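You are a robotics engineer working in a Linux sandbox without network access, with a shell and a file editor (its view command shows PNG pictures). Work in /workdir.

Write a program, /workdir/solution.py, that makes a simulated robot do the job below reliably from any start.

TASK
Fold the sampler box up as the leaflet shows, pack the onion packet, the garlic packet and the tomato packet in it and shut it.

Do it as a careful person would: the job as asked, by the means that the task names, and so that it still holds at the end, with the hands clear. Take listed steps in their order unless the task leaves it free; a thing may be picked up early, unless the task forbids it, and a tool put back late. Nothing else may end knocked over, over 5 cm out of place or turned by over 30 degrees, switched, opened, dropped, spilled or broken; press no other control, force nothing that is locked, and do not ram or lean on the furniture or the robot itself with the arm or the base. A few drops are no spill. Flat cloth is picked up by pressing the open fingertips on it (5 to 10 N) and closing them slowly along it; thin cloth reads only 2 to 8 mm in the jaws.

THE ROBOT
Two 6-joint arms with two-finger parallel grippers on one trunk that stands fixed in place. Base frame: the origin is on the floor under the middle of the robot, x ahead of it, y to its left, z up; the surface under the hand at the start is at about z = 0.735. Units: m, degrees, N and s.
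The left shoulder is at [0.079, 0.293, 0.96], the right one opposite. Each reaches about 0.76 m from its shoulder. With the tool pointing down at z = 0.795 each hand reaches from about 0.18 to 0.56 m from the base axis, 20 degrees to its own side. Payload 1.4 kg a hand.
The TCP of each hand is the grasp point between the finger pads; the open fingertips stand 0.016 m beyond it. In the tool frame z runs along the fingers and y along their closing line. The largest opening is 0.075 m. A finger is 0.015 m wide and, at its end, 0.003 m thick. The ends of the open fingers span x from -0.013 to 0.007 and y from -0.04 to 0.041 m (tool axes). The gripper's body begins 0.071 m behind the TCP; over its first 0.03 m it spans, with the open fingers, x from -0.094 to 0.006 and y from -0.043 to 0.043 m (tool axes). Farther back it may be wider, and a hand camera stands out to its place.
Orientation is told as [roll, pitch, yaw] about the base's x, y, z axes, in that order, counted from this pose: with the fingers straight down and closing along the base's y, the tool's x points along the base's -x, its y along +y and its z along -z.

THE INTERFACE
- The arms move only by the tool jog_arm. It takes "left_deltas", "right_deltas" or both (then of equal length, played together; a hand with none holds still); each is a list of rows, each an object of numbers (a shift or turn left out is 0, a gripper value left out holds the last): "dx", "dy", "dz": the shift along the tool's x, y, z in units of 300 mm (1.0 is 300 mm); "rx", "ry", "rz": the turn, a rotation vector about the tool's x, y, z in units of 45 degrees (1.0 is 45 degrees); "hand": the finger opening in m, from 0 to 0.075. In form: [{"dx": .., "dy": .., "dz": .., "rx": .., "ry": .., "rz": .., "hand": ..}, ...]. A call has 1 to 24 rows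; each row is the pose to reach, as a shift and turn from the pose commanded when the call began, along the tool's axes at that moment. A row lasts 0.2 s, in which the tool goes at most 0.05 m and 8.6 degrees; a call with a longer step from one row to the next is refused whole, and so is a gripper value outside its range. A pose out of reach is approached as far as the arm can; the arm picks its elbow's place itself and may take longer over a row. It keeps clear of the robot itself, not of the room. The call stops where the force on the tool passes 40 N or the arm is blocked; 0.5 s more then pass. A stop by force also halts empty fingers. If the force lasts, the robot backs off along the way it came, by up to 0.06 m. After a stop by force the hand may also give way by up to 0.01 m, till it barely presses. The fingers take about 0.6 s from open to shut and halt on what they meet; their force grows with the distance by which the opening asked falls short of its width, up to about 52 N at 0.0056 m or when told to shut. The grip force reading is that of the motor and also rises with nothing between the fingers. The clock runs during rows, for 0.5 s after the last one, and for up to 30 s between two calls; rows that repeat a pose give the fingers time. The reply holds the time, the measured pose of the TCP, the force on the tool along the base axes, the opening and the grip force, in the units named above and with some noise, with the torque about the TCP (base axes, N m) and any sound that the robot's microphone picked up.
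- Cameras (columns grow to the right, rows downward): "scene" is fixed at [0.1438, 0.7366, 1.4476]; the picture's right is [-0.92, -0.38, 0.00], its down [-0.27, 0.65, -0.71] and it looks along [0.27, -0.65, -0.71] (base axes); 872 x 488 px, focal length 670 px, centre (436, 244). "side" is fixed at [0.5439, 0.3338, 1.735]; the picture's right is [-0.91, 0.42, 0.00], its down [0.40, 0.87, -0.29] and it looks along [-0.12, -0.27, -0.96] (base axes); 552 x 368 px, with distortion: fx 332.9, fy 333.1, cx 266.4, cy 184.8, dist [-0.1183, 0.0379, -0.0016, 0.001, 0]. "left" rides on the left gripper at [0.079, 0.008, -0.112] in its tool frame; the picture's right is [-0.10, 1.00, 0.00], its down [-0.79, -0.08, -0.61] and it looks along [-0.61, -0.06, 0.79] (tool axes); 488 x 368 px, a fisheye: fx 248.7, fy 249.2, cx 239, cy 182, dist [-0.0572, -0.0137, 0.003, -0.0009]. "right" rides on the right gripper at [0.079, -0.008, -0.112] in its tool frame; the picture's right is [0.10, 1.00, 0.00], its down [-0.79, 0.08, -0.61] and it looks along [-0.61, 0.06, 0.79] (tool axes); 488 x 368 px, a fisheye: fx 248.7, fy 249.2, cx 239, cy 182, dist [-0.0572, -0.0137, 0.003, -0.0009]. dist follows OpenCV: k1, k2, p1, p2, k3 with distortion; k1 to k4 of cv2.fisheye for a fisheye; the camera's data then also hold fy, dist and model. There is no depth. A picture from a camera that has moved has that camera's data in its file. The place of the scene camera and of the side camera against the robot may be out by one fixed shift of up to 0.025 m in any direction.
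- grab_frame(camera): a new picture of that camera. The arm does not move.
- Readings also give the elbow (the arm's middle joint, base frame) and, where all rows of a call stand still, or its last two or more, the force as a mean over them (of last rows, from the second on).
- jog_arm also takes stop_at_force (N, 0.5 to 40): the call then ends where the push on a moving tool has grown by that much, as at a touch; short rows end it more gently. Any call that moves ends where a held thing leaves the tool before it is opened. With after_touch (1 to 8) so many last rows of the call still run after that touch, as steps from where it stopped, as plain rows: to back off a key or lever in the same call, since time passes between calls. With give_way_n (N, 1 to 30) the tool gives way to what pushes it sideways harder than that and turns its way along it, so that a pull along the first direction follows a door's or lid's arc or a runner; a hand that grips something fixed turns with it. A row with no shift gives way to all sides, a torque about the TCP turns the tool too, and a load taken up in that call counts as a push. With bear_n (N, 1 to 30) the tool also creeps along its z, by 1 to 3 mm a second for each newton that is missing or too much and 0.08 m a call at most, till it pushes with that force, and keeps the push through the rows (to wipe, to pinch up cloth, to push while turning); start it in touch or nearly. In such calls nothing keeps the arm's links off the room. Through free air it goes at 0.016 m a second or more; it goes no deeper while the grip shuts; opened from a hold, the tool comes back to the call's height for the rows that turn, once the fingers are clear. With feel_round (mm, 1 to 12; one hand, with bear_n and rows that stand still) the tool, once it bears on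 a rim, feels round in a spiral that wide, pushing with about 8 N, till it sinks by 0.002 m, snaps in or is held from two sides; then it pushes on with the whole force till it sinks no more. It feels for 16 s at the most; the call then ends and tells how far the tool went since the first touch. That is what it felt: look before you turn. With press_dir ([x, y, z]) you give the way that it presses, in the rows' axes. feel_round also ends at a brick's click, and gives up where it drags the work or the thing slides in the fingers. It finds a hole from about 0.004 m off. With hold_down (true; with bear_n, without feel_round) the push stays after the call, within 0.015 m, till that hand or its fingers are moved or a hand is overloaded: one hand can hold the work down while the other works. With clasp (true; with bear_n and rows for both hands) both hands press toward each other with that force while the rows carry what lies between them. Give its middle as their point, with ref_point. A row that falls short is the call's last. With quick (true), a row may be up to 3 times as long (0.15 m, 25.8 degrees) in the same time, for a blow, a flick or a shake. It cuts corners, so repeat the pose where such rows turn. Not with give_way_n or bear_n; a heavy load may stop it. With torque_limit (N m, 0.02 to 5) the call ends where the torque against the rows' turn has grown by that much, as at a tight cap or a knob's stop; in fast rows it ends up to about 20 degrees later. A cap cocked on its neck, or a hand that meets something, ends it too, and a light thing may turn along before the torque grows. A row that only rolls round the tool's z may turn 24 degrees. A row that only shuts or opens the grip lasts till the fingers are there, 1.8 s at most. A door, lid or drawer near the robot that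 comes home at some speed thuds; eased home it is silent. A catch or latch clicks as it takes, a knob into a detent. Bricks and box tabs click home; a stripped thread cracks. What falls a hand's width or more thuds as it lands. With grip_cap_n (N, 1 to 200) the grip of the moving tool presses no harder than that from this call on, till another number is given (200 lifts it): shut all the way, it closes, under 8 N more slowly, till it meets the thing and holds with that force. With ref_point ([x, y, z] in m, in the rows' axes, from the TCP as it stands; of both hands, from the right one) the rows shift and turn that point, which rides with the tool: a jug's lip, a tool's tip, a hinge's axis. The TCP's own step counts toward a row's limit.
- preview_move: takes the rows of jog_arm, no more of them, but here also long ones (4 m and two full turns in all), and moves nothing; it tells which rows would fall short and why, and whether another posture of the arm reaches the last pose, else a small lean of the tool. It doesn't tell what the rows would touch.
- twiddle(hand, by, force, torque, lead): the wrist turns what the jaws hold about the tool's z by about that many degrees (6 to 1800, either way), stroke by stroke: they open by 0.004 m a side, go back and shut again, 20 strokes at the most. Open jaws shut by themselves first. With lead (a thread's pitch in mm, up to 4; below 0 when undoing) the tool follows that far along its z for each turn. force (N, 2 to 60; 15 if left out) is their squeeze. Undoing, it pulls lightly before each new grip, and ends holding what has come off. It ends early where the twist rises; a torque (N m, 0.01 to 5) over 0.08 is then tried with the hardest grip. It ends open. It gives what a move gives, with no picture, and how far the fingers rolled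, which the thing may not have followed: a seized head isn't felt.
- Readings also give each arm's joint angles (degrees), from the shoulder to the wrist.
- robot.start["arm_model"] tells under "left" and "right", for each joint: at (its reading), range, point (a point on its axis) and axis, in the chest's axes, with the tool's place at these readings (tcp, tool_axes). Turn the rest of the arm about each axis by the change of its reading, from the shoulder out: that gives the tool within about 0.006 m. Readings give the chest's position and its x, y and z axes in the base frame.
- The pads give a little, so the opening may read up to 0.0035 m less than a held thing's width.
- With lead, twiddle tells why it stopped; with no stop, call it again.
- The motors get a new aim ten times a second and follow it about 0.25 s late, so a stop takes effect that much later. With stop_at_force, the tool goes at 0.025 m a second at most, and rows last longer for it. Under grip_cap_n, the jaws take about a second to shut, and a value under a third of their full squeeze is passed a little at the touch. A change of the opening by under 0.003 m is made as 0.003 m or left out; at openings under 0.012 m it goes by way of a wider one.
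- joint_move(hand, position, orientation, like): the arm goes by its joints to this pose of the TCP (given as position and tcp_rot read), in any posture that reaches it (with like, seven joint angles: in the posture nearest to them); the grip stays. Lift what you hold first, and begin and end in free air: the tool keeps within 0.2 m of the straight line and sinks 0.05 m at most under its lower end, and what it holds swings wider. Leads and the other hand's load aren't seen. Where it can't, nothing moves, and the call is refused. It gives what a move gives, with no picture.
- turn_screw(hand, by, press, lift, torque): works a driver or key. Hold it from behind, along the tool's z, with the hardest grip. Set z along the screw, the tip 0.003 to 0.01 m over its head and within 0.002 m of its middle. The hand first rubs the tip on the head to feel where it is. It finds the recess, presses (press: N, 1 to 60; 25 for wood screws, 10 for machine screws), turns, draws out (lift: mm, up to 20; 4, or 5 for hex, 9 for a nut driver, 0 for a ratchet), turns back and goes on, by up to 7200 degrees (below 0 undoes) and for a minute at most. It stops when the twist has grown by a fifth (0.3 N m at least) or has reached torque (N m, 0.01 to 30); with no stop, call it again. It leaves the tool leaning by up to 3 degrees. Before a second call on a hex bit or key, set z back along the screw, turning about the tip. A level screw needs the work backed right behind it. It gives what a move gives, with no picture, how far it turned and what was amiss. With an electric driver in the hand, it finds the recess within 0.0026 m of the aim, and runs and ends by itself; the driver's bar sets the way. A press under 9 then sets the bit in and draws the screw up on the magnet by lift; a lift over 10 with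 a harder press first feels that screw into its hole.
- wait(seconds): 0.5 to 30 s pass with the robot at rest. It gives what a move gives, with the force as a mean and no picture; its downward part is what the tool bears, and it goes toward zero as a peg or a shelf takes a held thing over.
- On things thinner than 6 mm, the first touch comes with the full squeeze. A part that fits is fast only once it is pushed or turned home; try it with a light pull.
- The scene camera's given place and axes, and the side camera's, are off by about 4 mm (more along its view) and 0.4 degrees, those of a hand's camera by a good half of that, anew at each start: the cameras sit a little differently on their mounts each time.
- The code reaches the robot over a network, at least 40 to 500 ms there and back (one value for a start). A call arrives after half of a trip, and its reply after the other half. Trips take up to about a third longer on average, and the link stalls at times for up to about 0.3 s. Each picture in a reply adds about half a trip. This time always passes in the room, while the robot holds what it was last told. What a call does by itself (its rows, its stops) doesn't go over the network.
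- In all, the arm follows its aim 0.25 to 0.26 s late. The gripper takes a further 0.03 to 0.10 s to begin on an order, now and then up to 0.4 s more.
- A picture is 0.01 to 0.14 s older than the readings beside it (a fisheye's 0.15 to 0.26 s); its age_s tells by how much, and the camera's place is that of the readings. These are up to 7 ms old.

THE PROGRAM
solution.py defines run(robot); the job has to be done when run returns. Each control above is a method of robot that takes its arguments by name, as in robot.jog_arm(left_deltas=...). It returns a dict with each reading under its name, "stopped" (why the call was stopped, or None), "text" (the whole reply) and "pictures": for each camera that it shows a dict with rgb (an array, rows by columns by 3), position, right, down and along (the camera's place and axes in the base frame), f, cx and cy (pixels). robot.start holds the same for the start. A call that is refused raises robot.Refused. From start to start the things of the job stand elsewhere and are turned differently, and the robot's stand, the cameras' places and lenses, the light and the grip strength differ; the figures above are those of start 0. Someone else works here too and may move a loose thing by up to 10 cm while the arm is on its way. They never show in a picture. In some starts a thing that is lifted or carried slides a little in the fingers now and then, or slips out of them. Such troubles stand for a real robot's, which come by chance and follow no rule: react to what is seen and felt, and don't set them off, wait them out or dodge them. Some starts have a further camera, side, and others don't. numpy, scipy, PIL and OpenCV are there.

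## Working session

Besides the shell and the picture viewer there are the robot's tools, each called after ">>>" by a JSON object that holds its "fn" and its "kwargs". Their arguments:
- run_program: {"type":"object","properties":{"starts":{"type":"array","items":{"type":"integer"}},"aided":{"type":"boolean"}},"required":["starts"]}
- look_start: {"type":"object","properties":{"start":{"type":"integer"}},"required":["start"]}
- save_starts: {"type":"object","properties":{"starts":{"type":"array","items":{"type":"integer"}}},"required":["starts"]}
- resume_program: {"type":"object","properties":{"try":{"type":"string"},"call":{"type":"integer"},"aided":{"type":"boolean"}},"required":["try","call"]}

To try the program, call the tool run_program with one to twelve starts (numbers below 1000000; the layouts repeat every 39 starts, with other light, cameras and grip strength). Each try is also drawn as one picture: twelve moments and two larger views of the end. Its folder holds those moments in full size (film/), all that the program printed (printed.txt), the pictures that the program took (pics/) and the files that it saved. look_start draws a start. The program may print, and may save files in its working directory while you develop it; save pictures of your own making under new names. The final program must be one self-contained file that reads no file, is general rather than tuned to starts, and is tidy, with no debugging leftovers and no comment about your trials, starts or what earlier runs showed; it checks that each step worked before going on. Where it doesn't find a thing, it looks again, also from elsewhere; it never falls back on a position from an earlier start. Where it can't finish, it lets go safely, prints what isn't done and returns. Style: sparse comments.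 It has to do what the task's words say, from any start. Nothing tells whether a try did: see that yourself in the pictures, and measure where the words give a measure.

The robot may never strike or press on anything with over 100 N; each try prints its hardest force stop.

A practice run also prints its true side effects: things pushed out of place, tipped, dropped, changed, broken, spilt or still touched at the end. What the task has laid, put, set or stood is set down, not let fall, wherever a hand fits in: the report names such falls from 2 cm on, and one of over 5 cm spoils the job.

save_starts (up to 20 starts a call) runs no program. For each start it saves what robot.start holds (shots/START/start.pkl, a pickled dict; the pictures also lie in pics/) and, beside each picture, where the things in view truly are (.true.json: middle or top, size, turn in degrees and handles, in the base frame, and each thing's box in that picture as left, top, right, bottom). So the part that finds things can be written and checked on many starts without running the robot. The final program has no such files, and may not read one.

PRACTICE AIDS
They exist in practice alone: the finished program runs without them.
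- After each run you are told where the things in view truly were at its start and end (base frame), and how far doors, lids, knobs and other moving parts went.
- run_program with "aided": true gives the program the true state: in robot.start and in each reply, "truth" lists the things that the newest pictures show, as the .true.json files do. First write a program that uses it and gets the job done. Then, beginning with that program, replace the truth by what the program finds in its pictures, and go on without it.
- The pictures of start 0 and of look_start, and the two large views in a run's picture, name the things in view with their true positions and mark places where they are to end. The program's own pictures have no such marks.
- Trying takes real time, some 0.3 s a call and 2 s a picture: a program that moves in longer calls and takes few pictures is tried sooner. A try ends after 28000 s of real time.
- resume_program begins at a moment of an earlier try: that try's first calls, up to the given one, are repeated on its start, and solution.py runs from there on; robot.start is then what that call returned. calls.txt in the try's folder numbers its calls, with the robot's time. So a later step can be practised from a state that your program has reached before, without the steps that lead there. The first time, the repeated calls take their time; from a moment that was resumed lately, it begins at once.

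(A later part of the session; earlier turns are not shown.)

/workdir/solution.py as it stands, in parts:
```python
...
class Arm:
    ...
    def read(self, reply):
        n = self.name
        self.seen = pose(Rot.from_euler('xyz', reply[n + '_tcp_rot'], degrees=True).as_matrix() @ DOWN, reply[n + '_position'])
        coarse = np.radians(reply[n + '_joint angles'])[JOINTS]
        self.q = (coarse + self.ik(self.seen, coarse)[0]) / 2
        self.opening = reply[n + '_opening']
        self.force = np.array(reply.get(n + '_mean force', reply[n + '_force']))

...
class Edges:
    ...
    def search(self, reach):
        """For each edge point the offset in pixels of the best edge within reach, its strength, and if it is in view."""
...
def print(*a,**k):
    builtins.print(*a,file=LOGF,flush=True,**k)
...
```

```bash
cd /workdir && cp -r dev dev_bak_092 && cd dev && cat mk.sh && wc -l [a-g]_*.py && cat [a-g]_*.py > ../solution.py && python3 -m pyflakes ../solution.py 2>&1 | head -30; python3 -c "import ast;ast.parse(open('/workdir/solution.py').read())"; grep -n "#" ../solution.py | head -80
```

```text
#!/bin/bash
cd /workdir/dev; cat [a-g]_*.py devlib.py "$@" > ../solution.py; python3 -m py_compile ../solution.py && rm -rf ../__pycache__
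   433 a_core.py
   320 b_box.py
   105 c_reach.py
   109 c_table.py
   320 d_moves.py
   286 e_plan.py
   367 f_crew.py
   203 g_job.py
  2143 total
python3.13: No module named pyflakes
28:# ---------------------------------------------------------------- geometry
114:# ---------------------------------------------------------------- arms
318:                    grip = grip if grip > 0.016 else way.grip  # small steps near shut get lost
358:# ---------------------------------------------------------------- cameras
436:# ---------------------------------------------------------------- the box
562:# ---------------------------------------------------------------- seeing the box
756:# ---------------------------------------------------------------- reach and clearance
861:# ---------------------------------------------------------------- the table and the packets
970:# ---------------------------------------------------------------- strokes
971:# A stroke is a list of Legs. It is laid out for a box at the origin, and begins and ends in free air.
1290:# ---------------------------------------------------------------- choosing strokes and places
1520:        height = 139 if box.angles['back wall'] > 28 else 129  # over any packets
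1576:# ---------------------------------------------------------------- getting about
1706:    # ------------------------------------------------------------ looking
1824:    # ------------------------------------------------------------ running strokes
1943:# ---------------------------------------------------------------- the job
```

```bash
cd /workdir/dev && cat g_job.py
```

```text
# ---------------------------------------------------------------- the job

EARS = [name for name in NAMES if 'ear' in name]
WINGS = [name for name in NAMES if 'wing' in name]


class Job(Crew):
    def mishap(self, trouble):
        """Get clear after a stroke has broken off; unless the card merely slid off the fingers, another is tried next."""
        if 'left the tool' not in str(trouble):
            self.setbacks.append(self.box.place)
        self.recover()

    def attempt(self, tasks, spans, tallest=()):
        """Do whichever of the tasks goes best and see what came of it. spans(name) tells what that may have moved,
        `tallest` the angles at which the card would be most in the way."""
        task = None
        try:
            task = self.prepare(tasks)
            self.perform(task)
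            self.box = self.box.bent(dict(tallest))
        except Trouble as trouble:
            self.mishap(trouble)
        self.measure(spans(task.name) if task else {})

    def bend(self, goals, make, spans, tries):
        """Work on creases until each of them rests beyond its goal."""
        def lack():
            return {name: goal - self.bend_of(name) for name, goal in goals.items() if self.bend_of(name) < goal}
        self.setbacks = []
        for _ in range(tries):
            before, setbacks = lack(), len(self.setbacks)
            if not before:
                return
            self.attempt([make(name) for name in before], spans)
            if len(lack()) < len(before) or sum(lack().values()) < sum(before.values()) - 2.5:
                self.setbacks = []
            elif len(self.setbacks) == setbacks:
                self.setbacks.append(self.box.place)
        if lack():
            raise Trouble('the %s will not stay folded' % min(lack()))

    def bend_of(self, name):
        return self.box.slope(name) if name == 'inner wall' else self.box.angles[name]

    def upward(self, name):
        return {name: (max(self.box.angles[name] - 20, -5), 112)}

    def fold_sides(self):
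        self.bend({'left side': 78, 'right side': 78}, lambda name: nip_task(self.box, name, 160), self.upward, 24)

    def fold_ears(self, names=EARS, back=60):
        self.bend({name: 60 if 'front' in name else back for name in names}, lambda name: ear_task(self.box, name, 135 if 'front' in name else 170),
                  lambda name: {PANELS[name].parent: (65, 95), **self.upward(name)}, 3 * len(names) + 6)

    def lock_front(self):
        spans = {'left side': (65, 95), 'right side': (65, 95), 'front wall': (0, 95), 'wall top': (0, 185)}
        self.setbacks = []
        for _ in range(12):
            if self.box.angles['front wall'] > 78:
                break
            if self.box.angles['front wall'] < 28:
                if self.box.slope('inner wall') < 55:
                    self.bend({'inner wall': 55}, lambda name: nip_task(self.box, name, 138), lambda name: self.upward('wall top'), 18)
                self.attempt([lift_task(self.box)], lambda name: {**spans, 'front wall': (0, 66), 'wall top': (0, 100)})
            else:
                self.attempt([roll_task(self.box)], lambda name: spans)
        else:
            raise Trouble('the front wall will not stay up')
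        self.box = self.box.bent({**dict.fromkeys(STANDING, 90)})
        self.setbacks = []
        for _ in range(4):
            self.attempt([click_task(self.box)], lambda name: {})
            if self.rig.clicks:
                break
        self.measure({'front wall': (20, 95), 'wall top': (60, 185)})
        if self.box.angles['front wall'] < 78:
            raise Trouble('the front wall is not locked')
        self.box = self.box.bent({**dict.fromkeys(STANDING, 90)})

    def tuck_back_ears(self):
        self.fold_ears([name for name in EARS if 'back' in name], 85)

    def fold_lid_edges(self):
        def top(name):
            return 105 if name == 'lid flap' else 170 if self.box.angles[name] < 30 else 163
        self.bend({**dict.fromkeys(WINGS, 85), 'lid flap': 50}, lambda name: nip_task(self.box, name, top(name)), self.upward, 18)

    def raise_back(self):
        self.bend({'back wall': 34}, lambda name: back_task(self.box), lambda name: {'back wall': (0, 70), 'lid': (-12, 25)}, 8)

    def take(self, name, task, deeper):
        """Grip a packet and lift it. Gives the Way at which it was gripped."""
        hand, packet = task.hands[0], self.packets[name]
        self.travel(**{hand: Way(shifted(packet @ task.take, 0.08 * EZ), 0.073), other(hand): Way(self.parks[other(hand)], 0.075)})
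        cams = [self.rig.picture(hand)]
        seen = {n: find_packet(cams, n, known[:3, 3], 0.05, 0.0015, known[2, 3]) for n, known in self.packets.items()}
        found, score = seen.pop(name)
        across, along, _ = carry(inv(found), packet[:3, 3])
        if score < 0.36 or abs(across) > 0.025 or gap(found, packet)[1] > 15:
            raise Trouble('the %s packet is not where it was' % name)
        shift, jaw = straddle(found, [T for T, score in seen.values() if score > 0.45])
        way = Way(shifted(found @ task.take, shift + found[:3, 1] * (along - np.clip(along, -0.012, 0.012)) - deeper * EZ), jaw)
        self.rig.move(0.08, **{hand: [way.free(0.035 * EZ)]})
        self.arms[hand].learn()
        self.rig.move(0.05, **{hand: [way]})
        way = way.but(jaw=0.052, order=0)
        self.rig.move(squeeze=10, **{hand: [way]})
        self.rig.rest(0.5)
        if not self.holds_packet(hand):
            raise Trouble('the %s hand missed the %s packet' % (hand, name))
        self.rig.move(0.08, **{hand: [way.free(0.1 * EZ)]})
        return way

    def holds_packet(self, hand):
        return 0.044 < self.arms[hand].opening < 0.055

    def free_slot(self):
        """How far along the box the next packet is to lie, and whether it has to lie on another."""
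        def room(x):
            return min([abs(x - taken) for taken in self.packed.values()], default=np.inf)
        slot = max(range(-58, 59, 2), key=room)
        return (slot, False) if room(slot) >= 44 else (np.clip(min(self.packed.values(), key=abs), -50, 50), True)

    def stow(self, name, misses):
        """Carry a packet to the freest place in the box; if that fails, lay it back where it came from."""
        slot, stacked = self.free_slot()
        tasks = pack_tasks(self, self.packets[name], slot, stacked)
        task = self.prepare(tasks[misses // 2 % max(len(tasks), 1):])
        for packed in list(self.packed):
            self.track(packed)
        if abs(self.free_slot()[0] - slot) > 6:
            raise Trouble('the packets have shifted in the box')
        hand, way = task.hands[0], self.take(name, task, 0.002 * min(misses, 2))
        self.laden = hand
        try:
            self.perform(task)
            self.packed[name] = slot
            del self.packets[name]
        except Trouble:
            self.rig.rest(1)
            if self.holds_packet(hand):
                self.recover()
                self.travel(**{hand: way.free(0.1 * EZ)})
                self.rig.move(0.05, **{hand: [way, way.but(jaw=0.073, order=None), Way(shifted(way.T, 0.07 * EZ), 0.073)]})
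            raise
        finally:
            self.laden = None

    def pack(self):
        for _ in range(2):
            for name in list(self.packets):
                self.pack_one(name)
        if self.packets:
            raise Trouble('the %s packet has left the box' % min(self.packets))

    def pack_one(self, name):
        self.setbacks = []
        for misses in range(9):
            self.track(name)
            if name in self.packed:
                return
            try:
                self.stow(name, misses)
            except Trouble as trouble:
                self.mishap(trouble)
            self.measure({})
        raise Trouble('the %s packet is not in the box' % name)

    def shut(self):
        self.setbacks = []
        for _ in range(6):
            self.attempt([shut_task(self.box)], lambda name: {'back wall': (22, 92), 'lid': (-6, 100), 'lid flap': (0, 100)}, {'back wall': 60, 'lid': 56})
            if self.box.slope('lid') > 171:
                return
        raise Trouble('the lid will not stay shut')

    def steps(self):
        return [self.survey, self.fold_sides, self.fold_ears, self.lock_front, self.tuck_back_ears, self.fold_lid_edges, self.raise_back, self.pack, self.shut]

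    def carry_out(self, step):
        """Do a step, and once more if it goes wrong. Gives what is amiss then, or None."""
        for _ in range(2):
            try:
                return step()
            except Exception as trouble:
                amiss = trouble
                self.recover()
        return amiss


def run(robot):
    job = Job(robot)
    steps = job.steps()
    for n, step in enumerate(steps):
        amiss = job.carry_out(step)
        if amiss:
            print('Stopped: %s. Not done: %s.' % (amiss, ', '.join(left.__name__.replace('_', ' ') for left in steps[n:])))
            return
    job.recover()
    print('The box is folded, packed and shut.')
```

```bash
cd /workdir && cat > dev/unused.py <<'EOF'
import ast, sys, collections, re
src = open('/workdir/solution.py').read()
tree = ast.parse(src)
uses = collections.Counter()
for n in ast.walk(tree):
    if isinstance(n, ast.Name) and isinstance(n.ctx, ast.Load): uses[n.id] += 1
    elif isinstance(n, ast.Attribute) and isinstance(n.ctx, ast.Load): uses[n.attr] += 1
for n in ast.walk(tree):
    if isinstance(n, (ast.FunctionDef, ast.ClassDef)):
        if not uses[n.name] and not n.name.startswith('__'): print('unused def', n.name, n.lineno)
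    if isinstance(n, (ast.Import, ast.ImportFrom)):
        for a in n.names:
            if not uses[(a.asname or a.name).split('.')[0]]: print('unused import', a.name)
    if isinstance(n, ast.Attribute) and isinstance(n.ctx, ast.Store) and not uses[n.attr]: print('attr never read', n.attr, n.lineno)
for n in tree.body:
    if isinstance(n, ast.Assign):
        for t in n.targets:
            for m in ast.walk(t):
                if isinstance(m, ast.Name) and not uses[m.id]: print('unused global', m.id, m.lineno)
for f in ast.walk(tree):
    if isinstance(f, ast.FunctionDef):
        loads = {m.id for m in ast.walk(f) if isinstance(m, ast.Name) and isinstance(m.ctx, ast.Load)}
        for m in ast.walk(f):
            if isinstance(m, ast.Name) and isinstance(m.ctx, ast.Store) and m.id not in loads and m.id != '_': print('unused local', f.name, m.id, m.lineno)
        for a in f.args.args + f.args.kwonlyargs:
            if a.arg not in loads and a.arg != 'self': print('unused arg', f.name, a.arg, f.lineno)
print('longest', sorted(len(l) for l in src.splitlines())[-10:])
print([l for l in src.splitlines() if re.search(r'print\(|open\(|truth|debug|log\b', l)])
EOF
python3 dev/unused.py
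```

```text
unused arg closed rig 1162
unused arg clicked arm 1165
longest [153, 154, 154, 154, 155, 155, 156, 157, 157, 159]
['            self.logs = logs = np.log(cv2.GaussianBlur(self.rgb.astype(np.float32), (0, 0), 0.7) + 4)', 'def packet_print(name, yaw, cell, flipped):', '        _, score, _, (j, i) = cv2.minMaxLoc(cv2.matchTemplate(inks, packet_print(name, yaw, cell, flipped), cv2.TM_CCORR))', "            print('Stopped: %s. Not done: %s.' % (amiss, ', '.join(left.__name__.replace('_', ' ') for left in steps[n:])))", "    print('The box is folded, packed and shut.')"]
```

```bash
cd /workdir/dev && cat a_core.py
```

```text
"""Fold the sampler box, pack the three packets in it and shut it."""
import contextlib
import copy
import heapq
import itertools
from functools import lru_cache

import numpy as np
import cv2
from scipy.ndimage import map_coordinates
from scipy.spatial.transform import Rotation as Rot

TABLE = 0.735
HANDS = ('left', 'right')
DOWN = np.diag([-1.0, 1.0, -1.0])
JOINTS = [0, 1, 3, 4, 5, 6]
EX, EY, EZ = np.eye(3)
STIFFNESS = np.array([80.0, 80, 80, 10, 10, 10])
LAG = np.radians([[-0.27, -1.05, -1.1, -0.75, -0.65, -0.6], [0.27, 1.05, 0.7, 0.7, 0.65, 0.65]])
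TIP = np.array([0, 0, 0.016])
SQUARE = np.array([(1, 1, 0), (1, -1, 0), (-1, -1, 0), (-1, 1, 0)])


class Trouble(Exception):
    pass


# ---------------------------------------------------------------- geometry

def unit(v):
    v = np.asarray(v, float)
    return v / (np.linalg.norm(v, axis=-1, keepdims=True) + 1e-12)


def skew(v):
    return np.array([[0, -v[2], v[1]], [v[2], 0, -v[0]], [-v[1], v[0], 0.0]])


def turned(axis, radians):
    k, a = skew(axis), np.asarray(radians)[..., None, None]
    return np.eye(3) + np.sin(a) * k + (1 - np.cos(a)) * (k @ k)


def expm(w):
    a = np.sqrt(w[0] ** 2 + w[1] ** 2 + w[2] ** 2) + 1e-15
    return turned(w / a, a)


def logm(R):
    v = np.array([R[2, 1] - R[1, 2], R[0, 2] - R[2, 0], R[1, 0] - R[0, 1]]) / 2
    s, c = np.linalg.norm(v), (np.trace(R) - 1) / 2
    if c < -0.99:
        return Rot.from_matrix(R).as_rotvec()
    return v if s < 1e-9 else v * np.arctan2(s, c) / s


def rot(axis, degrees):
    return turned(unit(axis), np.radians(degrees))


def pose(R=np.eye(3), p=(0, 0, 0)):
    T = np.zeros(np.broadcast_shapes(R.shape[:-2], np.shape(p)[:-1]) + (4, 4))
    T[..., :3, :3], T[..., :3, 3], T[..., 3, 3] = R, p, 1
    return T


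def planar(place):
    """The transforms for places (x, y, yaw) on the table."""
    x, y, yaw = np.moveaxis(np.asarray(place, float), -1, 0)
    return pose(turned(EZ, np.radians(yaw)), np.stack([x, y, 0 * x], -1))


def inv(T):
    return pose(T[:3, :3].T, -T[:3, :3].T @ T[:3, 3])


def carry(T, P):
    """Points P[n, 3], or one point, as they lie under the transforms T[..., 4, 4]."""
    return P @ np.swapaxes(T[..., :3, :3], -1, -2) + (T[..., None, :3, 3] if np.ndim(P) > 1 else T[..., :3, 3])


def about(point, axis, degrees):
    R = rot(axis, degrees)
    return pose(R, point - R @ point)


def shifted(T, d):
    return pose(T[..., :3, :3], T[..., :3, 3] + d)


def blend(A, B, s):
    return pose(expm(s * logm(B[:3, :3] @ A[:3, :3].T)) @ A[:3, :3], A[:3, 3] + s * (B[:3, 3] - A[:3, 3]))


def gap(A, B):
    return np.linalg.norm(A[:3, 3] - B[:3, 3]), np.degrees(np.linalg.norm(logm(A[:3, :3].T @ B[:3, :3])))


def wrap(degrees):
    return (degrees + 180) % 360 - 180


def mm(*v):
    return np.array(v, float) / 1000


def axes(along, side):
    """Tool axes with the fingers pointing along `along` and tool x as near to `side` as may be."""
    z = unit(along)
    x = unit(np.asarray(side, float) - z * np.dot(side, z))
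    return np.column_stack([x, np.cross(z, x), z])


# ---------------------------------------------------------------- arms

class Way:
    """A point of a path: tool pose, opening, the force to exert at the tool's point `at`, the box as it will be.
    `order` is the opening to ask for where the jaws are to squeeze; `aid` tells the other hand's part (see Holds)."""

    def __init__(self, T, jaw=0.0, force=(0, 0, 0), box=None, at=TIP, speed=None, torque=0, order=None, aid=None):
        self.T, self.jaw, self.force, self.box, self.at, self.speed = T, jaw, np.array(force, float), box, at, speed
        self.torque, self.order, self.aid = np.zeros(3) + torque, order, aid
        self.wrench = np.r_[force, np.cross(T[:3, :3] @ at, force) + torque]

    @property
    def grip(self):
        return self.jaw if self.order is None else self.order

    def but(self, **changes):
        return Way(**{**{k: v for k, v in vars(self).items() if k != 'wrench'}, **changes})

    def moved(self, G):
        return self.but(T=G @ self.T, force=G[:3, :3] @ self.force, torque=G[:3, :3] @ self.torque)

    def free(self, shift=(0, 0, 0)):
        return Way(shifted(self.T, shift), self.jaw, box=self.box, order=self.order)

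    def back(self, distance):
        return self.free(distance * unit(EZ - self.T[:3, 2]))


class Arm:
    """Kinematics of one arm, its commanded pose and what is known of its errors."""

    def __init__(self, name, start):
        model, chest = start['arm_model'][name], np.array(start['chest position'])
        self.name = name
        self.at = np.radians(model['at'])[JOINTS]
        self.limits = np.radians(model['range'])[JOINTS]
        self.points = np.array(model['point'])[JOINTS] + chest
        self.axes = unit(np.array(model['axis'])[JOINTS])
        self.home = pose(Rot.from_matrix(np.array(model['tool_axes']).T).as_matrix(), np.array(model['tcp']) + chest)
        self.offset, self.seat = np.zeros(6), np.eye(4)
        self.lag = LAG.copy()
        self.read(start)
        self.let_go()

    def read(self, reply):
        n = self.name
        self.seen = pose(Rot.from_euler('xyz', reply[n + '_tcp_rot'], degrees=True).as_matrix() @ DOWN, reply[n + '_position'])
        coarse = np.radians(reply[n + '_joint angles'])[JOINTS]
        self.q = (coarse + self.ik(self.seen, coarse)[0]) / 2
        self.opening = reply[n + '_opening']
        self.force = np.array(reply.get(n + '_mean force', reply[n + '_force']))

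    def fk(self, q, jacobian=False):
        R, t, A, P = np.broadcast_to(np.eye(3), q.shape[:-1] + (3, 3)), 0, [], []
        for axis, point, turn in zip(self.axes, self.points, np.moveaxis(q - self.at, -1, 0)):
            A.append(R @ axis)
            P.append(R @ point + t)
            R = R @ turned(axis, turn)
            t = P[-1] - R @ point
        T = pose(R, t) @ self.home
        if not jacobian:
            return T
        A, D = np.stack(A, -1), T[..., :3, 3:] - np.stack(P, -1)
        return T, np.concatenate([np.cross(A, D, axis=-2), A], -2)

    def ik(self, T, q):
        for _ in range(40):
            now, J = self.fk(q, True)
            e = np.r_[T[:3, 3] - now[:3, 3], logm(T[:3, :3] @ now[:3, :3].T)]
            if np.abs(e).max() < 2e-5:
                return q, True
            step = np.linalg.solve(J.T @ J + 1e-5 * np.eye(6), J.T @ e)
            q = q + step * min(1, 0.4 / np.abs(step).max())
        return q, False

    def joints_for(self, T, q):
        q, ok = self.ik(T, q + self.offset)
        return q - self.offset, ok

    def reaching(self, T, q):
        """Joint angles within their limits that put the tool at a pose or close by."""
        q, ok = self.joints_for(T, q)
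        within = np.clip(q, self.limits[:, 0] + 0.02, self.limits[:, 1] - 0.02)
        if not ok or np.abs(within - q).max() > 0.12:
            raise Trouble('the %s arm cannot reach %s' % (self.name, np.round(T[:3, 3], 3)))
        return within

    @property
    def tool(self):
        return self.fk(self.q + self.offset)

    @property
    def goal(self):
        return self.fk(self.q_goal + self.offset)

    def lead(self, way):
        return np.where(way > 0, self.lag[1], -self.lag[0]) * way

    def learn(self):
        """At rest in free air, each joint's error shows how it lags here in the direction it last went."""
        self.lag = np.clip(self.lag + (np.outer([-1, 1], self.way) > 0.9) * (self.q_goal - self.q), LAG - 0.02, LAG + 0.02)

    def row(self, T):
        D = inv(self.cmd) @ T
        return dict(zip(('dx', 'dy', 'dz', 'rx', 'ry', 'rz'), np.r_[D[:3, 3] / 0.3, logm(D[:3, :3]) * 4 / np.pi].tolist()))

    def let_go(self):
        """After a call that was cut short, the command of either arm is about where it stands."""
        self.cmd, self.q_cmd, self.q_goal, self.synced = self.seen, self.q, self.q, False
        self.way, self.wrench, self.jaw = np.zeros(6), np.zeros(6), self.opening

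    def bearable(self, q, wrench):
        """How far the joints yield to a load, and the share of it at which the arm does not yet count as blocked."""
        J = self.fk(q, True)[1]
        yielding = (J * wrench[..., None]).sum(-2) / STIFFNESS
        share = 1 / np.maximum(1, np.linalg.norm((J[..., :3, :] * yielding[..., None, :]).sum(-1), axis=-1) / 0.095)
        return yielding * share[..., None], share

    def sag(self, q, wrench):
        return self.bearable(q, wrench)[0] if wrench.any() else 0


class Rig:
    """Moves both arms along paths, leading each joint by the lag that its friction causes."""

    def __init__(self, robot):
        self.robot = robot
        self.arms = {h: Arm(h, robot.start) for h in HANDS}
        self.cameras = [c for c in ('scene', 'side') if c in robot.start['pictures']]
        self.places, self.clicks = {}, 0

    def take(self, reply):
        self.reply = reply
        self.clicks += sum(line.count('click') for line in reply['text'].splitlines() if 'heard' in line)
        for arm in self.arms.values():
            arm.read(reply)
        return reply

    def jump(self, hand, T):
        """An absolute move, after which the commanded pose is known again."""
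        arm = self.arms[hand]
        q, _ = arm.joints_for(T, arm.q)
        cmd = arm.fk(q)
        angles = Rot.from_matrix(cmd[:3, :3] @ DOWN).as_euler('xyz', degrees=True)
        try:
            self.take(self.robot.joint_move(hand=hand, position=cmd[:3, 3].tolist(), orientation=angles.tolist()))
        except self.robot.Refused as refusal:
            raise Trouble(str(refusal))
        arm.cmd, arm.q_cmd, arm.q_goal, arm.wrench, arm.synced = cmd, q, q, np.zeros(6), True
        arm.way = np.clip((q - arm.q) / arm.lag[1], -1, 1)

    def send(self, rows, **options):
        """rows: for each hand a list of (joint command, opening)."""
        count = max(len(r) for r in rows.values())
        rows = {h: r + [r[-1]] * (count - len(r)) for h, r in rows.items()}
        last = {h: (self.arms[h].q_cmd, self.arms[h].cmd) for h in rows}
        steps = {h: [] for h in rows}
        for i in range(count):
            gaps = [gap(last[h][1], self.arms[h].fk(rows[h][i][0])) for h in rows]
            n = int(max(max(d / 0.045, a / 7.8) for d, a in gaps)) + 1
            for h in rows:
                q0, (q1, jaw) = last[h][0], rows[h][i]
                for k in range(1, n + 1):
                    q = q0 + (q1 - q0) * k / n
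                    steps[h].append((q, self.arms[h].fk(q), jaw))
                last[h] = steps[h][-1][:2]
        for i in range(0, len(steps[next(iter(rows))]), 24):
            call = {}
            for h in rows:
                arm, call[h + '_deltas'] = self.arms[h], []
                for q, T, jaw in steps[h][i:i + 24]:
                    row = arm.row(T)
                    if abs(jaw - arm.jaw) > 1e-6:
                        row['hand'] = arm.jaw = float(np.clip(jaw, 0, 0.075))
                    call[h + '_deltas'].append(row)
                arm.q_cmd, arm.cmd = q, T
            try:
                reply = self.take(self.robot.jog_arm(**call, **options))
                amiss = reply['stopped'] or next((line for line in reply['text'].splitlines() if 'out of reach' in line), None)
            except self.robot.Refused as refusal:
                amiss = str(refusal)
            if amiss:
                for arm in self.arms.values():
                    arm.let_go()
                raise Trouble(amiss)

    def move(self, speed=0.12, turn=35, squeeze=None, closing=0.08, **paths):
        """Follow equally long lists of Ways, with one hand or both."""
        last = {h: Way(self.arms[h].goal, self.arms[h].jaw, self.arms[h].wrench[:3]) for h in paths}
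        for h in paths:
            last[h].wrench = self.arms[h].wrench
        q, steps = {h: self.arms[h].q_goal for h in paths}, {h: [] for h in paths}
        for ways in zip(*paths.values()):
            ways, seconds = dict(zip(paths, ways)), 0.1
            for h, way in ways.items():
                d, a = gap(last[h].T, way.T)
                d += np.linalg.norm(way.force - last[h].force) / 500
                seconds = max(seconds, d / (way.speed or speed), a / turn, abs(way.grip - last[h].grip) / closing)
            n = int(seconds * 5 + 0.99)
            for h, way in ways.items():
                arm, old = self.arms[h], last[h]
                for s in np.arange(1, n + 1) / n:
                    q[h] = arm.reaching(blend(old.T, way.T, s), q[h])
                    grip = old.grip + (way.grip - old.grip) * s
                    grip = grip if grip > 0.016 else way.grip  # small steps near shut get lost
                    steps[h].append((q[h], grip, old.wrench + (way.wrench - old.wrench) * s))
            last = ways
        self.follow(steps, **({'grip_cap_n': squeeze} if squeeze else {}))

    def allowed(self, **paths):
        """Whether the robot would go through these Ways without falling short."""
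        call = {}
        for h, ways in paths.items():
            arm, q, call[h + '_deltas'] = self.arms[h], self.arms[h].q_goal, []
            for way in ways[:24]:
                q, _ = arm.joints_for(way.T, q)
                call[h + '_deltas'].append(arm.row(arm.fk(q + arm.sag(q, 1.15 * way.wrench))))
        return 'would fall short' not in self.robot.preview_move(**call)['text']

    def follow(self, steps, **options):
        """steps: for each hand a list of (joint angles, opening, wrench to exert)."""
        rows = {}
        for h in steps:
            arm, rows[h] = self.arms[h], []
            for q, jaw, wrench in steps[h]:
                arm.way = np.clip(arm.way + (q - arm.q_goal) / np.radians(0.12), -1, 1)
                rows[h].append((q + arm.lead(arm.way) + arm.sag(q, wrench), jaw))
                arm.q_goal, arm.wrench = q, wrench
            rows[h].append(rows[h][-1])
        self.send(rows, **options)

    def grip(self, hand, opening, **options):
        self.send({hand: [(self.arms[hand].q_cmd, opening)] * 2}, **options)

    def rest(self, seconds):
        self.take(self.robot.wait(seconds=seconds))

    def picture(self, camera):
        cam = Camera(self.robot.grab_frame(camera=camera)['pictures'][camera], self.arms.get(camera))
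        cam.T = self.places.get(camera, cam.T)
        cam.links = np.vstack([limb(arm, arm.tool, 0)[1][:7] for arm in self.arms.values() if arm is not cam.arm])
        return cam


# ---------------------------------------------------------------- cameras

class Camera:
    def __init__(self, shot, arm=None):
        self.rgb, self.arm = shot['rgb'], arm
        self.lens = {k: shot.get(k) for k in ('f', 'fy', 'cx', 'cy', 'dist', 'model')}
        R = Rot.from_matrix(np.column_stack([shot['right'], shot['down'], shot['along']])).as_matrix()
        self.T = pose(R, shot['position'])
        if arm is not None:
            self.mount = arm.seat @ inv(arm.seen) @ self.T
            self.q, self.T = arm.q, arm.tool @ self.mount
        self.filtered, self.links = None, []

    def pivot(self):
        return self.T[:3, 3] if self.arm is None else (self.T @ inv(self.mount))[:3, 3]

    def inside(self, u):
        height, width = self.rgb.shape[:2]
        ok = (u[..., 0] > 4) & (u[..., 0] < width - 5) & (u[..., 1] > 4) & (u[..., 1] < height - 5)
        if self.lens['model'] == 'fisheye':
            ok &= np.hypot(u[..., 0] - self.lens['cx'], u[..., 1] - self.lens['cy']) < 0.93 * self.lens['f']
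        return ok

    def layers(self):
        """Log pictures of red over blue and of brightness, and where the robot is not in the way. Also finds the table's tint."""
        if self.filtered is None:
            self.logs = logs = np.log(cv2.GaussianBlur(self.rgb.astype(np.float32), (0, 0), 0.7) + 4)
            warm, light = logs[..., 0] - logs[..., 2], logs.mean(-1)
            u = self.project(np.mgrid[0.3:0.75:0.01, -0.35:0.6:0.01, TABLE:TABLE + 0.5].reshape(3, -1).T)
            col, row = u[self.inside(u)].astype(int).T
            if len(col) < 50:
                row, col = np.mgrid[50:300:10, 100:400:10].reshape(2, -1)
            level = np.percentile(light[row, col], 75)
            lit, dark = light[row, col] > level - 0.65, light < level - 0.95
            self.neutral = np.percentile(warm[row, col][lit], 15) + 0.02
            self.grey = np.median(logs[row, col][lit & (warm[row, col] < self.neutral + 0.1)], 0)
            black = np.uint8(dark & (cv2.GaussianBlur(warm, (0, 0), 1) < self.neutral + 0.25))
            plain = 1 - np.float32(cv2.dilate(cv2.erode(black, None), None, iterations=4) * dark)
            for *centre, radius in self.links:
                depth = (centre - self.T[:3, 3]) @ self.T[:3, 2]
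                if depth > 0.1:
                    cv2.circle(plain, tuple(map(int, self.project(centre))), int(1.1 * self.lens['f'] * radius / depth), 0, -1)
            self.filtered = warm, light, plain
        return self.filtered

    def sample(self, P, layer):
        """Where a grid of points is in plain view, and what a layer has there."""
        u = self.project(P).astype(np.float32)
        plain, values = (cv2.remap(picture, u[..., 0], u[..., 1], cv2.INTER_LINEAR) for picture in (self.layers()[2], layer))
        return self.inside(u) & (plain > 0.5), values

    def inks(self):
        """How red, green and blue each pixel is; grey and card count as none of them."""
        self.layers()
        red, green, blue = np.moveaxis(self.logs - self.grey, -1, 0)
        hue = (red - green) - 0.7 * np.maximum(green - blue, 0)
        return np.clip(np.dstack([hue - 0.14, np.minimum(-hue - 0.14, green - blue), np.minimum(blue - red, blue - green) - 0.1]) / 0.12, 0, 1)

    def project(self, P):
        x, y, z = np.moveaxis((np.asarray(P) - self.T[:3, 3]) @ self.T[:3, :3], -1, 0)
        lens = self.lens
        if lens['model'] == 'fisheye':
            r = np.hypot(x, y) + 1e-12
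            t, k = np.minimum(np.arctan2(r, z), 1.5), lens['dist']
            t2 = t * t
            g = t * (1 + t2 * (k[0] + t2 * (k[1] + t2 * (k[2] + t2 * k[3])))) / r
            u, v = x * g, y * g
        else:
            z = np.maximum(z, 0.01)
            u, v = np.clip(x / z, -1.5, 1.5), np.clip(y / z, -1.5, 1.5)
            if lens['dist'] is not None:
                k1, k2, p1, p2, k3 = lens['dist']
                r2 = u * u + v * v
                g = 1 + r2 * (k1 + r2 * (k2 + r2 * k3))
                u, v = u * g + 2 * p1 * u * v + p2 * (r2 + 2 * u * u), v * g + p1 * (r2 + 2 * v * v) + 2 * p2 * u * v
        return np.stack([lens['f'] * u + lens['cx'], (lens['fy'] or lens['f']) * v + lens['cy']], -1)
```

```bash
cd /workdir/dev && cat f_crew.py
```

```text
# ---------------------------------------------------------------- getting about

VIEWS = ((0, 0.2, (0, 0)), (70, 0.13, (5, 15)), (-70, 0.13, (5, -15)), (0, 0.11, (20, 0)))


def facing(arm, point):
    """Axes over a point with y toward the arm's foot and z up."""
    y = unit(np.r_[arm.points[0, :2] - point[:2], 0])
    return pose(np.column_stack([np.cross(y, EZ), y, EZ]), point)


class Crew:
    """Both hands at the table: where things are, and how the arms get about between them."""

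    def __init__(self, robot):
        self.rig = Rig(robot)
        self.arms = self.rig.arms
        self.box = self.table = self.laden = None
        self.packets, self.packed, self.extra, self.setbacks = {}, {}, {}, []
        self.parks = {h: pose(rot(EZ, s * 5) @ DOWN, (0.3, s * 0.33, TABLE + 0.24)) for h, s in zip(HANDS, (1, -1))}

    def room_for(self, hand, T, jaw):
        """Clearances of an arm in free air: from the table, its joints' limits, tall things and the card, and that of its load."""
        spare, spheres = limb(self.arms[hand], T, jaw)
        rooms = [(spheres[..., 9:, :] @ [0, 0, 1, -1]).min(-1) - TABLE - 0.03, (spare - 3) / 800]
        if self.table:
            rooms.append(self.table.overhead(spheres))
        if self.box:
            rooms.append(arm_off_card(self.box, T, jaw, spheres) - 0.008)
        if hand == self.laden:
            rooms.append(off_card(self.box, carry(T, TIP[None]), 0.06))
        return np.stack(rooms, -1)

    def stops(self, hand, start, end):
        """Joint angles at which an arm may halt: the two ends, its park, and each end lifted, swung out and drawn in."""
        arm = self.arms[hand]
        park = posture(arm, self.parks[hand])[0] - arm.offset
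        stops = [start, end, park]
        for q in (start, end):
            lifted, spare, _ = posture(arm, shifted(arm.fk(q), 0.07 * EZ))
            stops += [lifted] * int(spare > 3) + [q + np.radians([swing, -14, 0, 6, 0, 0]) for swing in (0, -25)] + [np.r_[q[0], park[1:4], q[4:]]]
        return np.array(stops[:2] + [np.clip(q, arm.limits[:, 0] + 0.08, arm.limits[:, 1] - 0.08) for q in stops[2:]])

    def route(self, stops, jaws, barred):
        """The shortest clear row of stops for both arms."""
        @lru_cache(maxsize=None)
        def leg(k, i, j):
            arm = self.arms[HANDS[k]]
            T = arm.fk(np.linspace(stops[k][i], stops[k][j], 20) + arm.offset)
            room = self.room_for(HANDS[k], T, jaws[k])
            return limb(arm, T, jaws[k])[1], (room > np.minimum(0, np.minimum(room[0] * (i < 2), room[-1] * (j < 2))) - 0.002).all()
        left, right = (np.abs(s[:, None] - s).max(-1) for s in stops)
        left, right = left[:, None, :, None], right[None, :, None, :]
        length = np.maximum(left, right) + 0.2 * (left + right)
        least = min(0.03, *(apart(leg(0, i, i)[0][0], leg(1, i, i)[0][0]) for i in (0, 1))) - 0.003
        queue, done = [(0, 0, [(0, 0)], True)], set()
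        while queue:
            _, cost, route, checked = heapq.heappop(queue)
            here = route[-1]
            if here in done:
                continue
            if not checked:
                (A, free_a), (B, free_b) = (leg(k, route[-2][k], here[k]) for k in (0, 1))
                between = apart(A, B)
                if free_a and free_b and between.min() > least and route[-2:] not in barred:
                    cost += 30 * np.maximum(0.07 - between, 0).mean()
                    heapq.heappush(queue, (cost + length[here][1, 1], cost, route, True))
            elif here == (1, 1):
                return route
            else:
                done.add(here)
                for node, step in np.ndenumerate(length[here] + cost + 0.1):
                    heapq.heappush(queue, (step + length[node][1, 1], step, route + [node], False))
        raise Trouble('no clear way for the arms')

    def travel(self, **goals):
        """Bring hands to Ways in free air, round each other and over the card."""
        arms, barred = list(self.arms.values()), []
        if self.box and any(hand_off_card(self.box, way.T, way.jaw) < -0.001 for way in goals.values()):
            raise Trouble('the box is in the way')
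        ends = [arm.reaching(goals[h].T, posture(arm, goals[h].T)[0]) if h in goals else arm.q_goal for h, arm in self.arms.items()]
        grips = [goals[h].grip if h in goals and h != self.laden else arm.jaw for h, arm in self.arms.items()]
        stops = [self.stops(arm.name, arm.q_goal, end) for arm, end in zip(arms, ends)]

        def along(route, k, shares):
            return [stops[k][a[k]] + (stops[k][b[k]] - stops[k][a[k]]) * s for a, b in zip(route, route[1:]) for s in shares(a, b)]

        def allowed(route):
            shares = np.linspace(0, 1, 24 // (len(route) - 1) + 1)[1:]
            return self.rig.allowed(**{arm.name: [Way(arm.fk(q + arm.offset)) for q in along(route, k, lambda a, b: shares)] for k, arm in enumerate(arms)})

        def eased(a, b):
            span = max(np.abs((stops[k][b[k]] - stops[k][a[k]]) * [14, 14, 11, 8.5, 8.5, 8.5]).max() for k in (0, 1))
            s = np.linspace(0, 1, int(span) + 3)[1:]
            return s + 0.6 * s * (1 - s) * (2 * s - 1)
        while True:
            route = self.route(stops, [max(arm.opening, grip) for arm, grip in zip(arms, grips)], barred)
            if allowed(route):
                break
            if len(barred) > 7:
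                raise Trouble('no clear way for the arms')
            end = next((n for n in range(2, len(route)) if not allowed(route[:n])), len(route))
            barred.append(route[end - 2:end])
        for arm in arms:
            arm.lag = LAG.copy()
        self.rig.follow({arm.name: [(q, grips[k], np.zeros(6)) for q in along(route, k, eased)] for k, arm in enumerate(arms)})

    def park(self):
        self.travel(**{h: Way(self.parks[h], 0.075) for h in HANDS})

    def recover(self):
        """Open the hands unless one carries a packet, draw them off whatever they touch, and park them."""
        for h, arm in self.arms.items():
            for step in range(5):
                low = arm.tool[2, 3] < TABLE + 0.13
                with contextlib.suppress(Trouble):
                    if low and step == 0 and 0.0015 < arm.opening < 0.07 and h != self.laden:
                        self.rig.move(0.08, squeeze=200, **{h: [Way(arm.tool, min(arm.opening + 0.02 + 0.05 * (arm.opening > 0.014), 0.075))] * 2})
                    elif low and step:
                        way = Way(arm.tool, arm.jaw)
                        self.rig.move(0.08, **{h: [way.back(0.04) if self.rig.allowed(**{h: [way.back(0.04)]}) else way.free(0.03 * EZ)]})
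        for _ in range(3):
            with contextlib.suppress(Trouble):
                self.park()
                break
        for h, arm in self.arms.items():
            if not arm.synced or gap(arm.tool, self.parks[h])[0] > 0.05:
                with contextlib.suppress(Trouble):
                    self.rig.jump(h, shifted(self.parks[h], 0.01 * EZ))

    # ------------------------------------------------------------ looking

    def viewpoint(self, hand, point, roll=0, height=0.17, lean=(0, 0), avoid=None):
        """A pose in easy reach from which a hand's camera has the point well in its picture."""
        arm = self.arms[hand]
        frame = facing(arm, point)
        options = []
        for back, out, rise in itertools.product(np.arange(0, 0.4, 0.02), (0, 12, 24), (0, 0.05)):
            R = leaning(frame, 90 + roll, lean[0] + out, lean[1])
            options.append((back + out / 300 + 2 * rise, pose(R, point + (height + rise) * EZ + (back + 0.3 * height - 0.03) * frame[:3, 1])))
        T = np.array([T for _, T in options])
        spare, spheres = limb(arm, T, 0.075)
        room = self.room_for(hand, T, 0.075).min(-1)
        score = np.minimum(spare, 12) / 20 - [c for c, _ in options] + 10 * np.minimum(room - 0.01, 0) - (room < 0)
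        if avoid is not None:
            score += 20 * np.minimum(apart(spheres, avoid) - 0.07, 0)
        return Way(T[score.argmax()], 0.075)

    def gaze(self, point, hands=HANDS, **how):
        """Pictures of a point from the hands, which go where they see it; the nearer hand has the first choice."""
        goals, avoid = {h: Way(self.parks[h], 0.075) for h in HANDS}, None
        for h in sorted(hands, key=lambda h: np.linalg.norm(self.arms[h].points[0] - point)):
            if len(hands) == 1:
                avoid = limb(self.arms[other(h)], self.parks[other(h)], 0.075)[1]
            view = self.viewpoint(h, point, avoid=avoid, **how)
            spheres = limb(self.arms[h], view.T, 0.075)[1]
            if avoid is None or apart(spheres, avoid) > 0.06:
                goals[h], avoid = view, spheres
        try:
            self.travel(**goals)
        except Trouble:
            self.recover()
        return [self.rig.picture(h) for h in hands]

    def survey(self):
        """Find the blank, and take from views of it how the arms and cameras truly stand."""
        rig, arms = self.rig, list(self.arms.values())
        for h, arm in self.arms.items():
            rig.jump(h, shifted(arm.tool, 0.01 * EZ))
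        near = [rig.picture(h) for h in HANDS]
        self.park()
        for _ in range(3):
            fixed, cams = [[rig.picture(c)] for c in rig.cameras], []
            self.box = locate(near + [shots[0] for shots in fixed], Box.lying(0.4, 0.1, 0), range(-180, 180, 6), 0.6)
            for h in HANDS:
                for roll, height, lean in VIEWS:
                    cams += self.gaze(carry(self.box.T, mm(0, 50, 0)), [h], roll=roll, height=height, lean=lean)
                for c, shots in zip(rig.cameras, fixed):
                    shots.append(rig.picture(c))
            cams = [max(shots, key=lambda cam: support([cam], self.box)[1] * (1.3 if cam is shots[0] else 1)) for shots in fixed] + cams
            self.box = fit(cams, self.box, reaches=(24, 16, 10, 6, 4, 3, 2, 2), sway=(0.0015, 0.005), arms=arms)
            if min(agreement(cams[-4:], self.box), agreement(cams[-8:-4], self.box)) > 0.6:
                break
            for arm in arms:
                arm.offset, arm.seat = np.zeros(6), np.eye(4)
            self.park()
            near = [rig.picture(h) for h in HANDS]
        else:
            raise Trouble('the blank is not to be seen')
        rig.places = {c: cam.T for c, cam in zip(rig.cameras, cams)}
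        self.packets = {name: find_packet(cams, name, (0.48, -0.15), 0.36, 0.004)[0] for name in PACKETS}
        self.packets = {name: self.seek(name) for name in PACKETS}
        self.table = map_table(cams, self.box, self.packets.values())

    def seek(self, name):
        """Where a packet lies: looked for where it was, then all over the table from several places."""
        spots = [self.packets.get(name, self.box.T)[:3, 3], self.box.T[:3, 3], *(np.array([0.45, y, TABLE]) for y in (-0.3, -0.1, 0.1, 0.3))]
        for spot, roll in zip(spots * 2, [0] * len(spots) + [60] * len(spots)):
            cams = self.gaze(spot, ['left' if spot[1] > 0.05 else 'right'], roll=roll)
            packet, score = find_packet(cams, name, spot, 0.16)
            if score > 0.45:
                if self.table is None or self.table.at(self.table.tray, packet[:3, 3]):
                    return packet
                return find_packet(cams, name, packet[:3, 3], 0.03, height=TABLE + 0.002)[0]
        raise Trouble('the %s packet is not to be seen' % name)

    def track(self, name):
        """Find a packet, and note how far along the box it lies or else where it is on the table.
        One that was let go in the box and shows nowhere else has tipped over in there."""
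        try:
            packet = self.packets[name] = self.seek(name)
        except Trouble:
            if name in self.packed:
                return
            raise
        x, y, _ = carry(inv(self.box.T), packet[:3, 3])
        self.packed.pop(name, None)
        if abs(x) < 0.082 and abs(y - 0.003) < 0.042:
            self.packed[name] = 1000 * x
            del self.packets[name]
        elif self.box.cast(packet[:3, 3] + EZ, packet[None, :3, 3]).min() == np.inf:
            self.table.add(tray_under([packet]))

    def mind_packets(self):
        """Bring the map up to date with the packets that lie outside the box."""
        if self.packets:
            cams = self.gaze(np.mean([packet[:3, 3] for packet in self.packets.values()], 0), ['right'])
        for name, known in list(self.packets.items()):
            packet, score = find_packet(cams, name, known[:3, 3], 0.03)
            if score < 0.35 or gap(packet, known)[0] > 0.015:
                self.track(name)

    def measure(self, spans):
        """Find the box anew, with the creases that may have moved within their spans."""
        cams, height = [self.rig.picture(c) for c in HANDS], max(0.17, self.box.cloud()[:, 2].max() - TABLE + 0.075)
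        for roll in (0, 50, -50):
            cams += self.gaze(self.box.cloud(list(spans) or ['floor']).mean(0) * [1, 1, 0] + TABLE * EZ, roll=roll, height=height)
            cams += [self.rig.picture(c) for c in self.rig.cameras]
            share, box = read_box(cams, self.box, spans)
            if share < 0.75:
                moved = locate(cams[-2 - len(self.rig.cameras):], box, box.place[2] + np.arange(-42, 43, 6), 0.18 + abs(roll) / 300)
                share, box = max((share, box), read_box(cams, moved, spans), key=lambda found: found[0])
            if share > 0.6:
                self.box = box
                return
            cams = []
        raise Trouble('the box is not to be made out')

    # ------------------------------------------------------------ running strokes

    def ill_luck(self, place):
        """How often the present step has failed with the box at or near a place."""
        return sum(np.exp(-np.sum((shift_to(failed, place) / [0.06, 0.06, 25]) ** 2)) for failed in self.setbacks)

    def approach(self, task):
        """Bring the hands over the start of the best stroke, and aim it by a last look."""
        trusted = False
        for _ in range(8):
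            G, options = planar(self.box.place), task.options(self, self.box.place, 4)
            if not options:
                break
            _, hand, i, hold = options[int(self.ill_luck(self.box.place) + 0.5) % len(options)]
            helper = Way(self.parks[other(hand)], 0.075) if hold is None else Way(shifted(G @ hold, 0.06 * EZ))
            try:
                self.travel(**{hand: task.strokes[i][0][0].moved(G).free(0.045 * EZ), other(hand): helper})
            except Trouble:
                self.setbacks.append(self.box.place)
                self.recover()
                continue
            share, box = read_box([self.rig.picture(c) for c in (hand, 'scene')], self.box, {})
            if share < 0.6 and not trusted:
                self.measure({})
                trusted = gap(G, planar(self.box.place))[0] < 0.01
                continue
            self.box = box
            distance, angle = gap(G, planar(box.place))
            if distance + angle / 300 > 0.02:
                continue
            G, paths = planar(box.place), []
            for leg in task.strokes[i]:
                paths.append({hand: [way.moved(G) for way in leg]})
                if hold is not None:
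                    paths[-1][other(hand)] = [task.holds.beside(hold, way).moved(G) for way in leg]
            whole = {h: [way for path in paths for way in path[h]] for h in paths[0]}
            if self.rig.allowed(**{h: [ways[0].free(0.012 * EZ), *ways[::len(ways) // 22 + 1], ways[-1].free(0.035 * EZ)] for h, ways in whole.items()}):
                return hand, task.strokes[i], paths
            self.setbacks.append(self.box.place)
        raise Trouble('no way to get at the %s' % task.name)

    def perform(self, task):
        hand, legs, paths = self.approach(task)
        off = self.box.T[:3, :3] @ task.holds.off if task.holds else 0
        self.rig.move(**legs[0].options, **{h: [ways[0] if h == hand else ways[0].free(off)] for h, ways in paths[0].items()})
        for h, (way,) in paths[0].items():
            self.arms[h].learn()
            if h != hand:
                self.rig.move(0.08, **{h: [way.but(force=0.2 * way.force, speed=0.015), way]})
        for leg, path in zip(legs[1:], paths[1:]):
            if not (leg.unless and leg.unless(self.rig, self.arms[hand])):
                self.run(hand, leg, path, task.persist)
        self.rig.move(0.12, **{h: [ways[-1].free(z * EZ) for z in ((0.015, 0.035) if h == hand else (0, 0.06))] for h, ways in paths[-1].items()})
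        if not self.arms[hand].synced:
            self.recover()

    def run(self, hand, leg, path, persist):
        pushes = {hand: -EZ, **({other(hand): unit(path[other(hand)][-1].force)} if leg[-1].aid else {})}
        self.extra = {h: self.extra.get(h, 0) * bool(leg.firm) for h in pushes}

        def follow(first, retries=3 * persist):
            more = {h: self.extra[h] * pushes[h] if h in pushes else 0 for h in path}
            try:
                self.rig.move(**{'speed': 0.06, **leg.options}, **{h: [w.but(force=w.force + more[h]) for w in ways[first:]] for h, ways in path.items()})
            except Trouble as trouble:
                if not retries or 'left the tool' not in str(trouble):
                    raise
                follow(max(first, np.argmin([gap(way.T, self.arms[hand].tool)[0] for way in path[hand]])), retries - 1)
        follow(0)
        for _ in range(4 if leg.firm else 0):
            short = {h: (carry(path[h][-1].T, path[h][-1].at) - carry(self.arms[h].tool, path[h][-1].at)) @ pushes[h] for h in pushes}
            extra = {h: np.clip(self.extra[h] + 190 * short[h], -max(path[h][-1].force @ pushes[h], 0), leg.firm)
                     for h in pushes if not -0.004 < short[h] < 0.003}
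            if all(abs(extra[h] - self.extra[h]) < 0.3 for h in extra):
                break
            self.extra.update(extra)
            follow(len(leg) - 1)
        if leg.rest:
            self.rig.rest(leg.rest)
        if leg.finds and not leg.finds[0] < self.arms[hand].opening < leg.finds[1]:
            raise Trouble('the %s hand missed its grip' % hand)

    def slide(self, route):
        """Bring the box along a route, or a part of it; tells whether there was a way."""
        for count in (9, 7, 5, 3):
            task = slide_task(self.box, route[:count])
            if task.options(self, self.box.place):
                self.perform(task)
                self.box = Box.lying(*route[count - 1], self.box.angles)
                self.measure({})
                return True
        return False

    def routes(self, tasks, now):
        """Routes to places at which a task would cost less than now."""
        searches = [(now - 0.15, *COARSE)] if now < 1.6 else [(1.45, *COARSE), (min(now - 0.15, 2.4), *FINE)]
        for search in searches:
            routes = (route_to(self.table, self.box, place) for place in stations(self, tasks, *search))
            yield from itertools.islice((route for route in routes if route is not None), 10)

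    def prepare(self, tasks):
        """The task that goes best, after the box has been brought to where one goes well."""
        if not tasks:
            raise Trouble('it is out of reach')
        for good in (0.9, 1.3, 1.8, 2.5):
            now = min(task.cost(self, self.box.place) for task in tasks) + self.ill_luck(self.box.place) / 4
            if now < good:
                break
            for n, route in enumerate(self.routes(tasks, now)):
                if n == 0 and good == 0.9:
                    self.mind_packets()
                    route = route_to(self.table, self.box, route[-1])
                if route is not None and self.slide(route):
                    break
            else:
                break
        return min(tasks, key=lambda task: task.cost(self, self.box.place))
```

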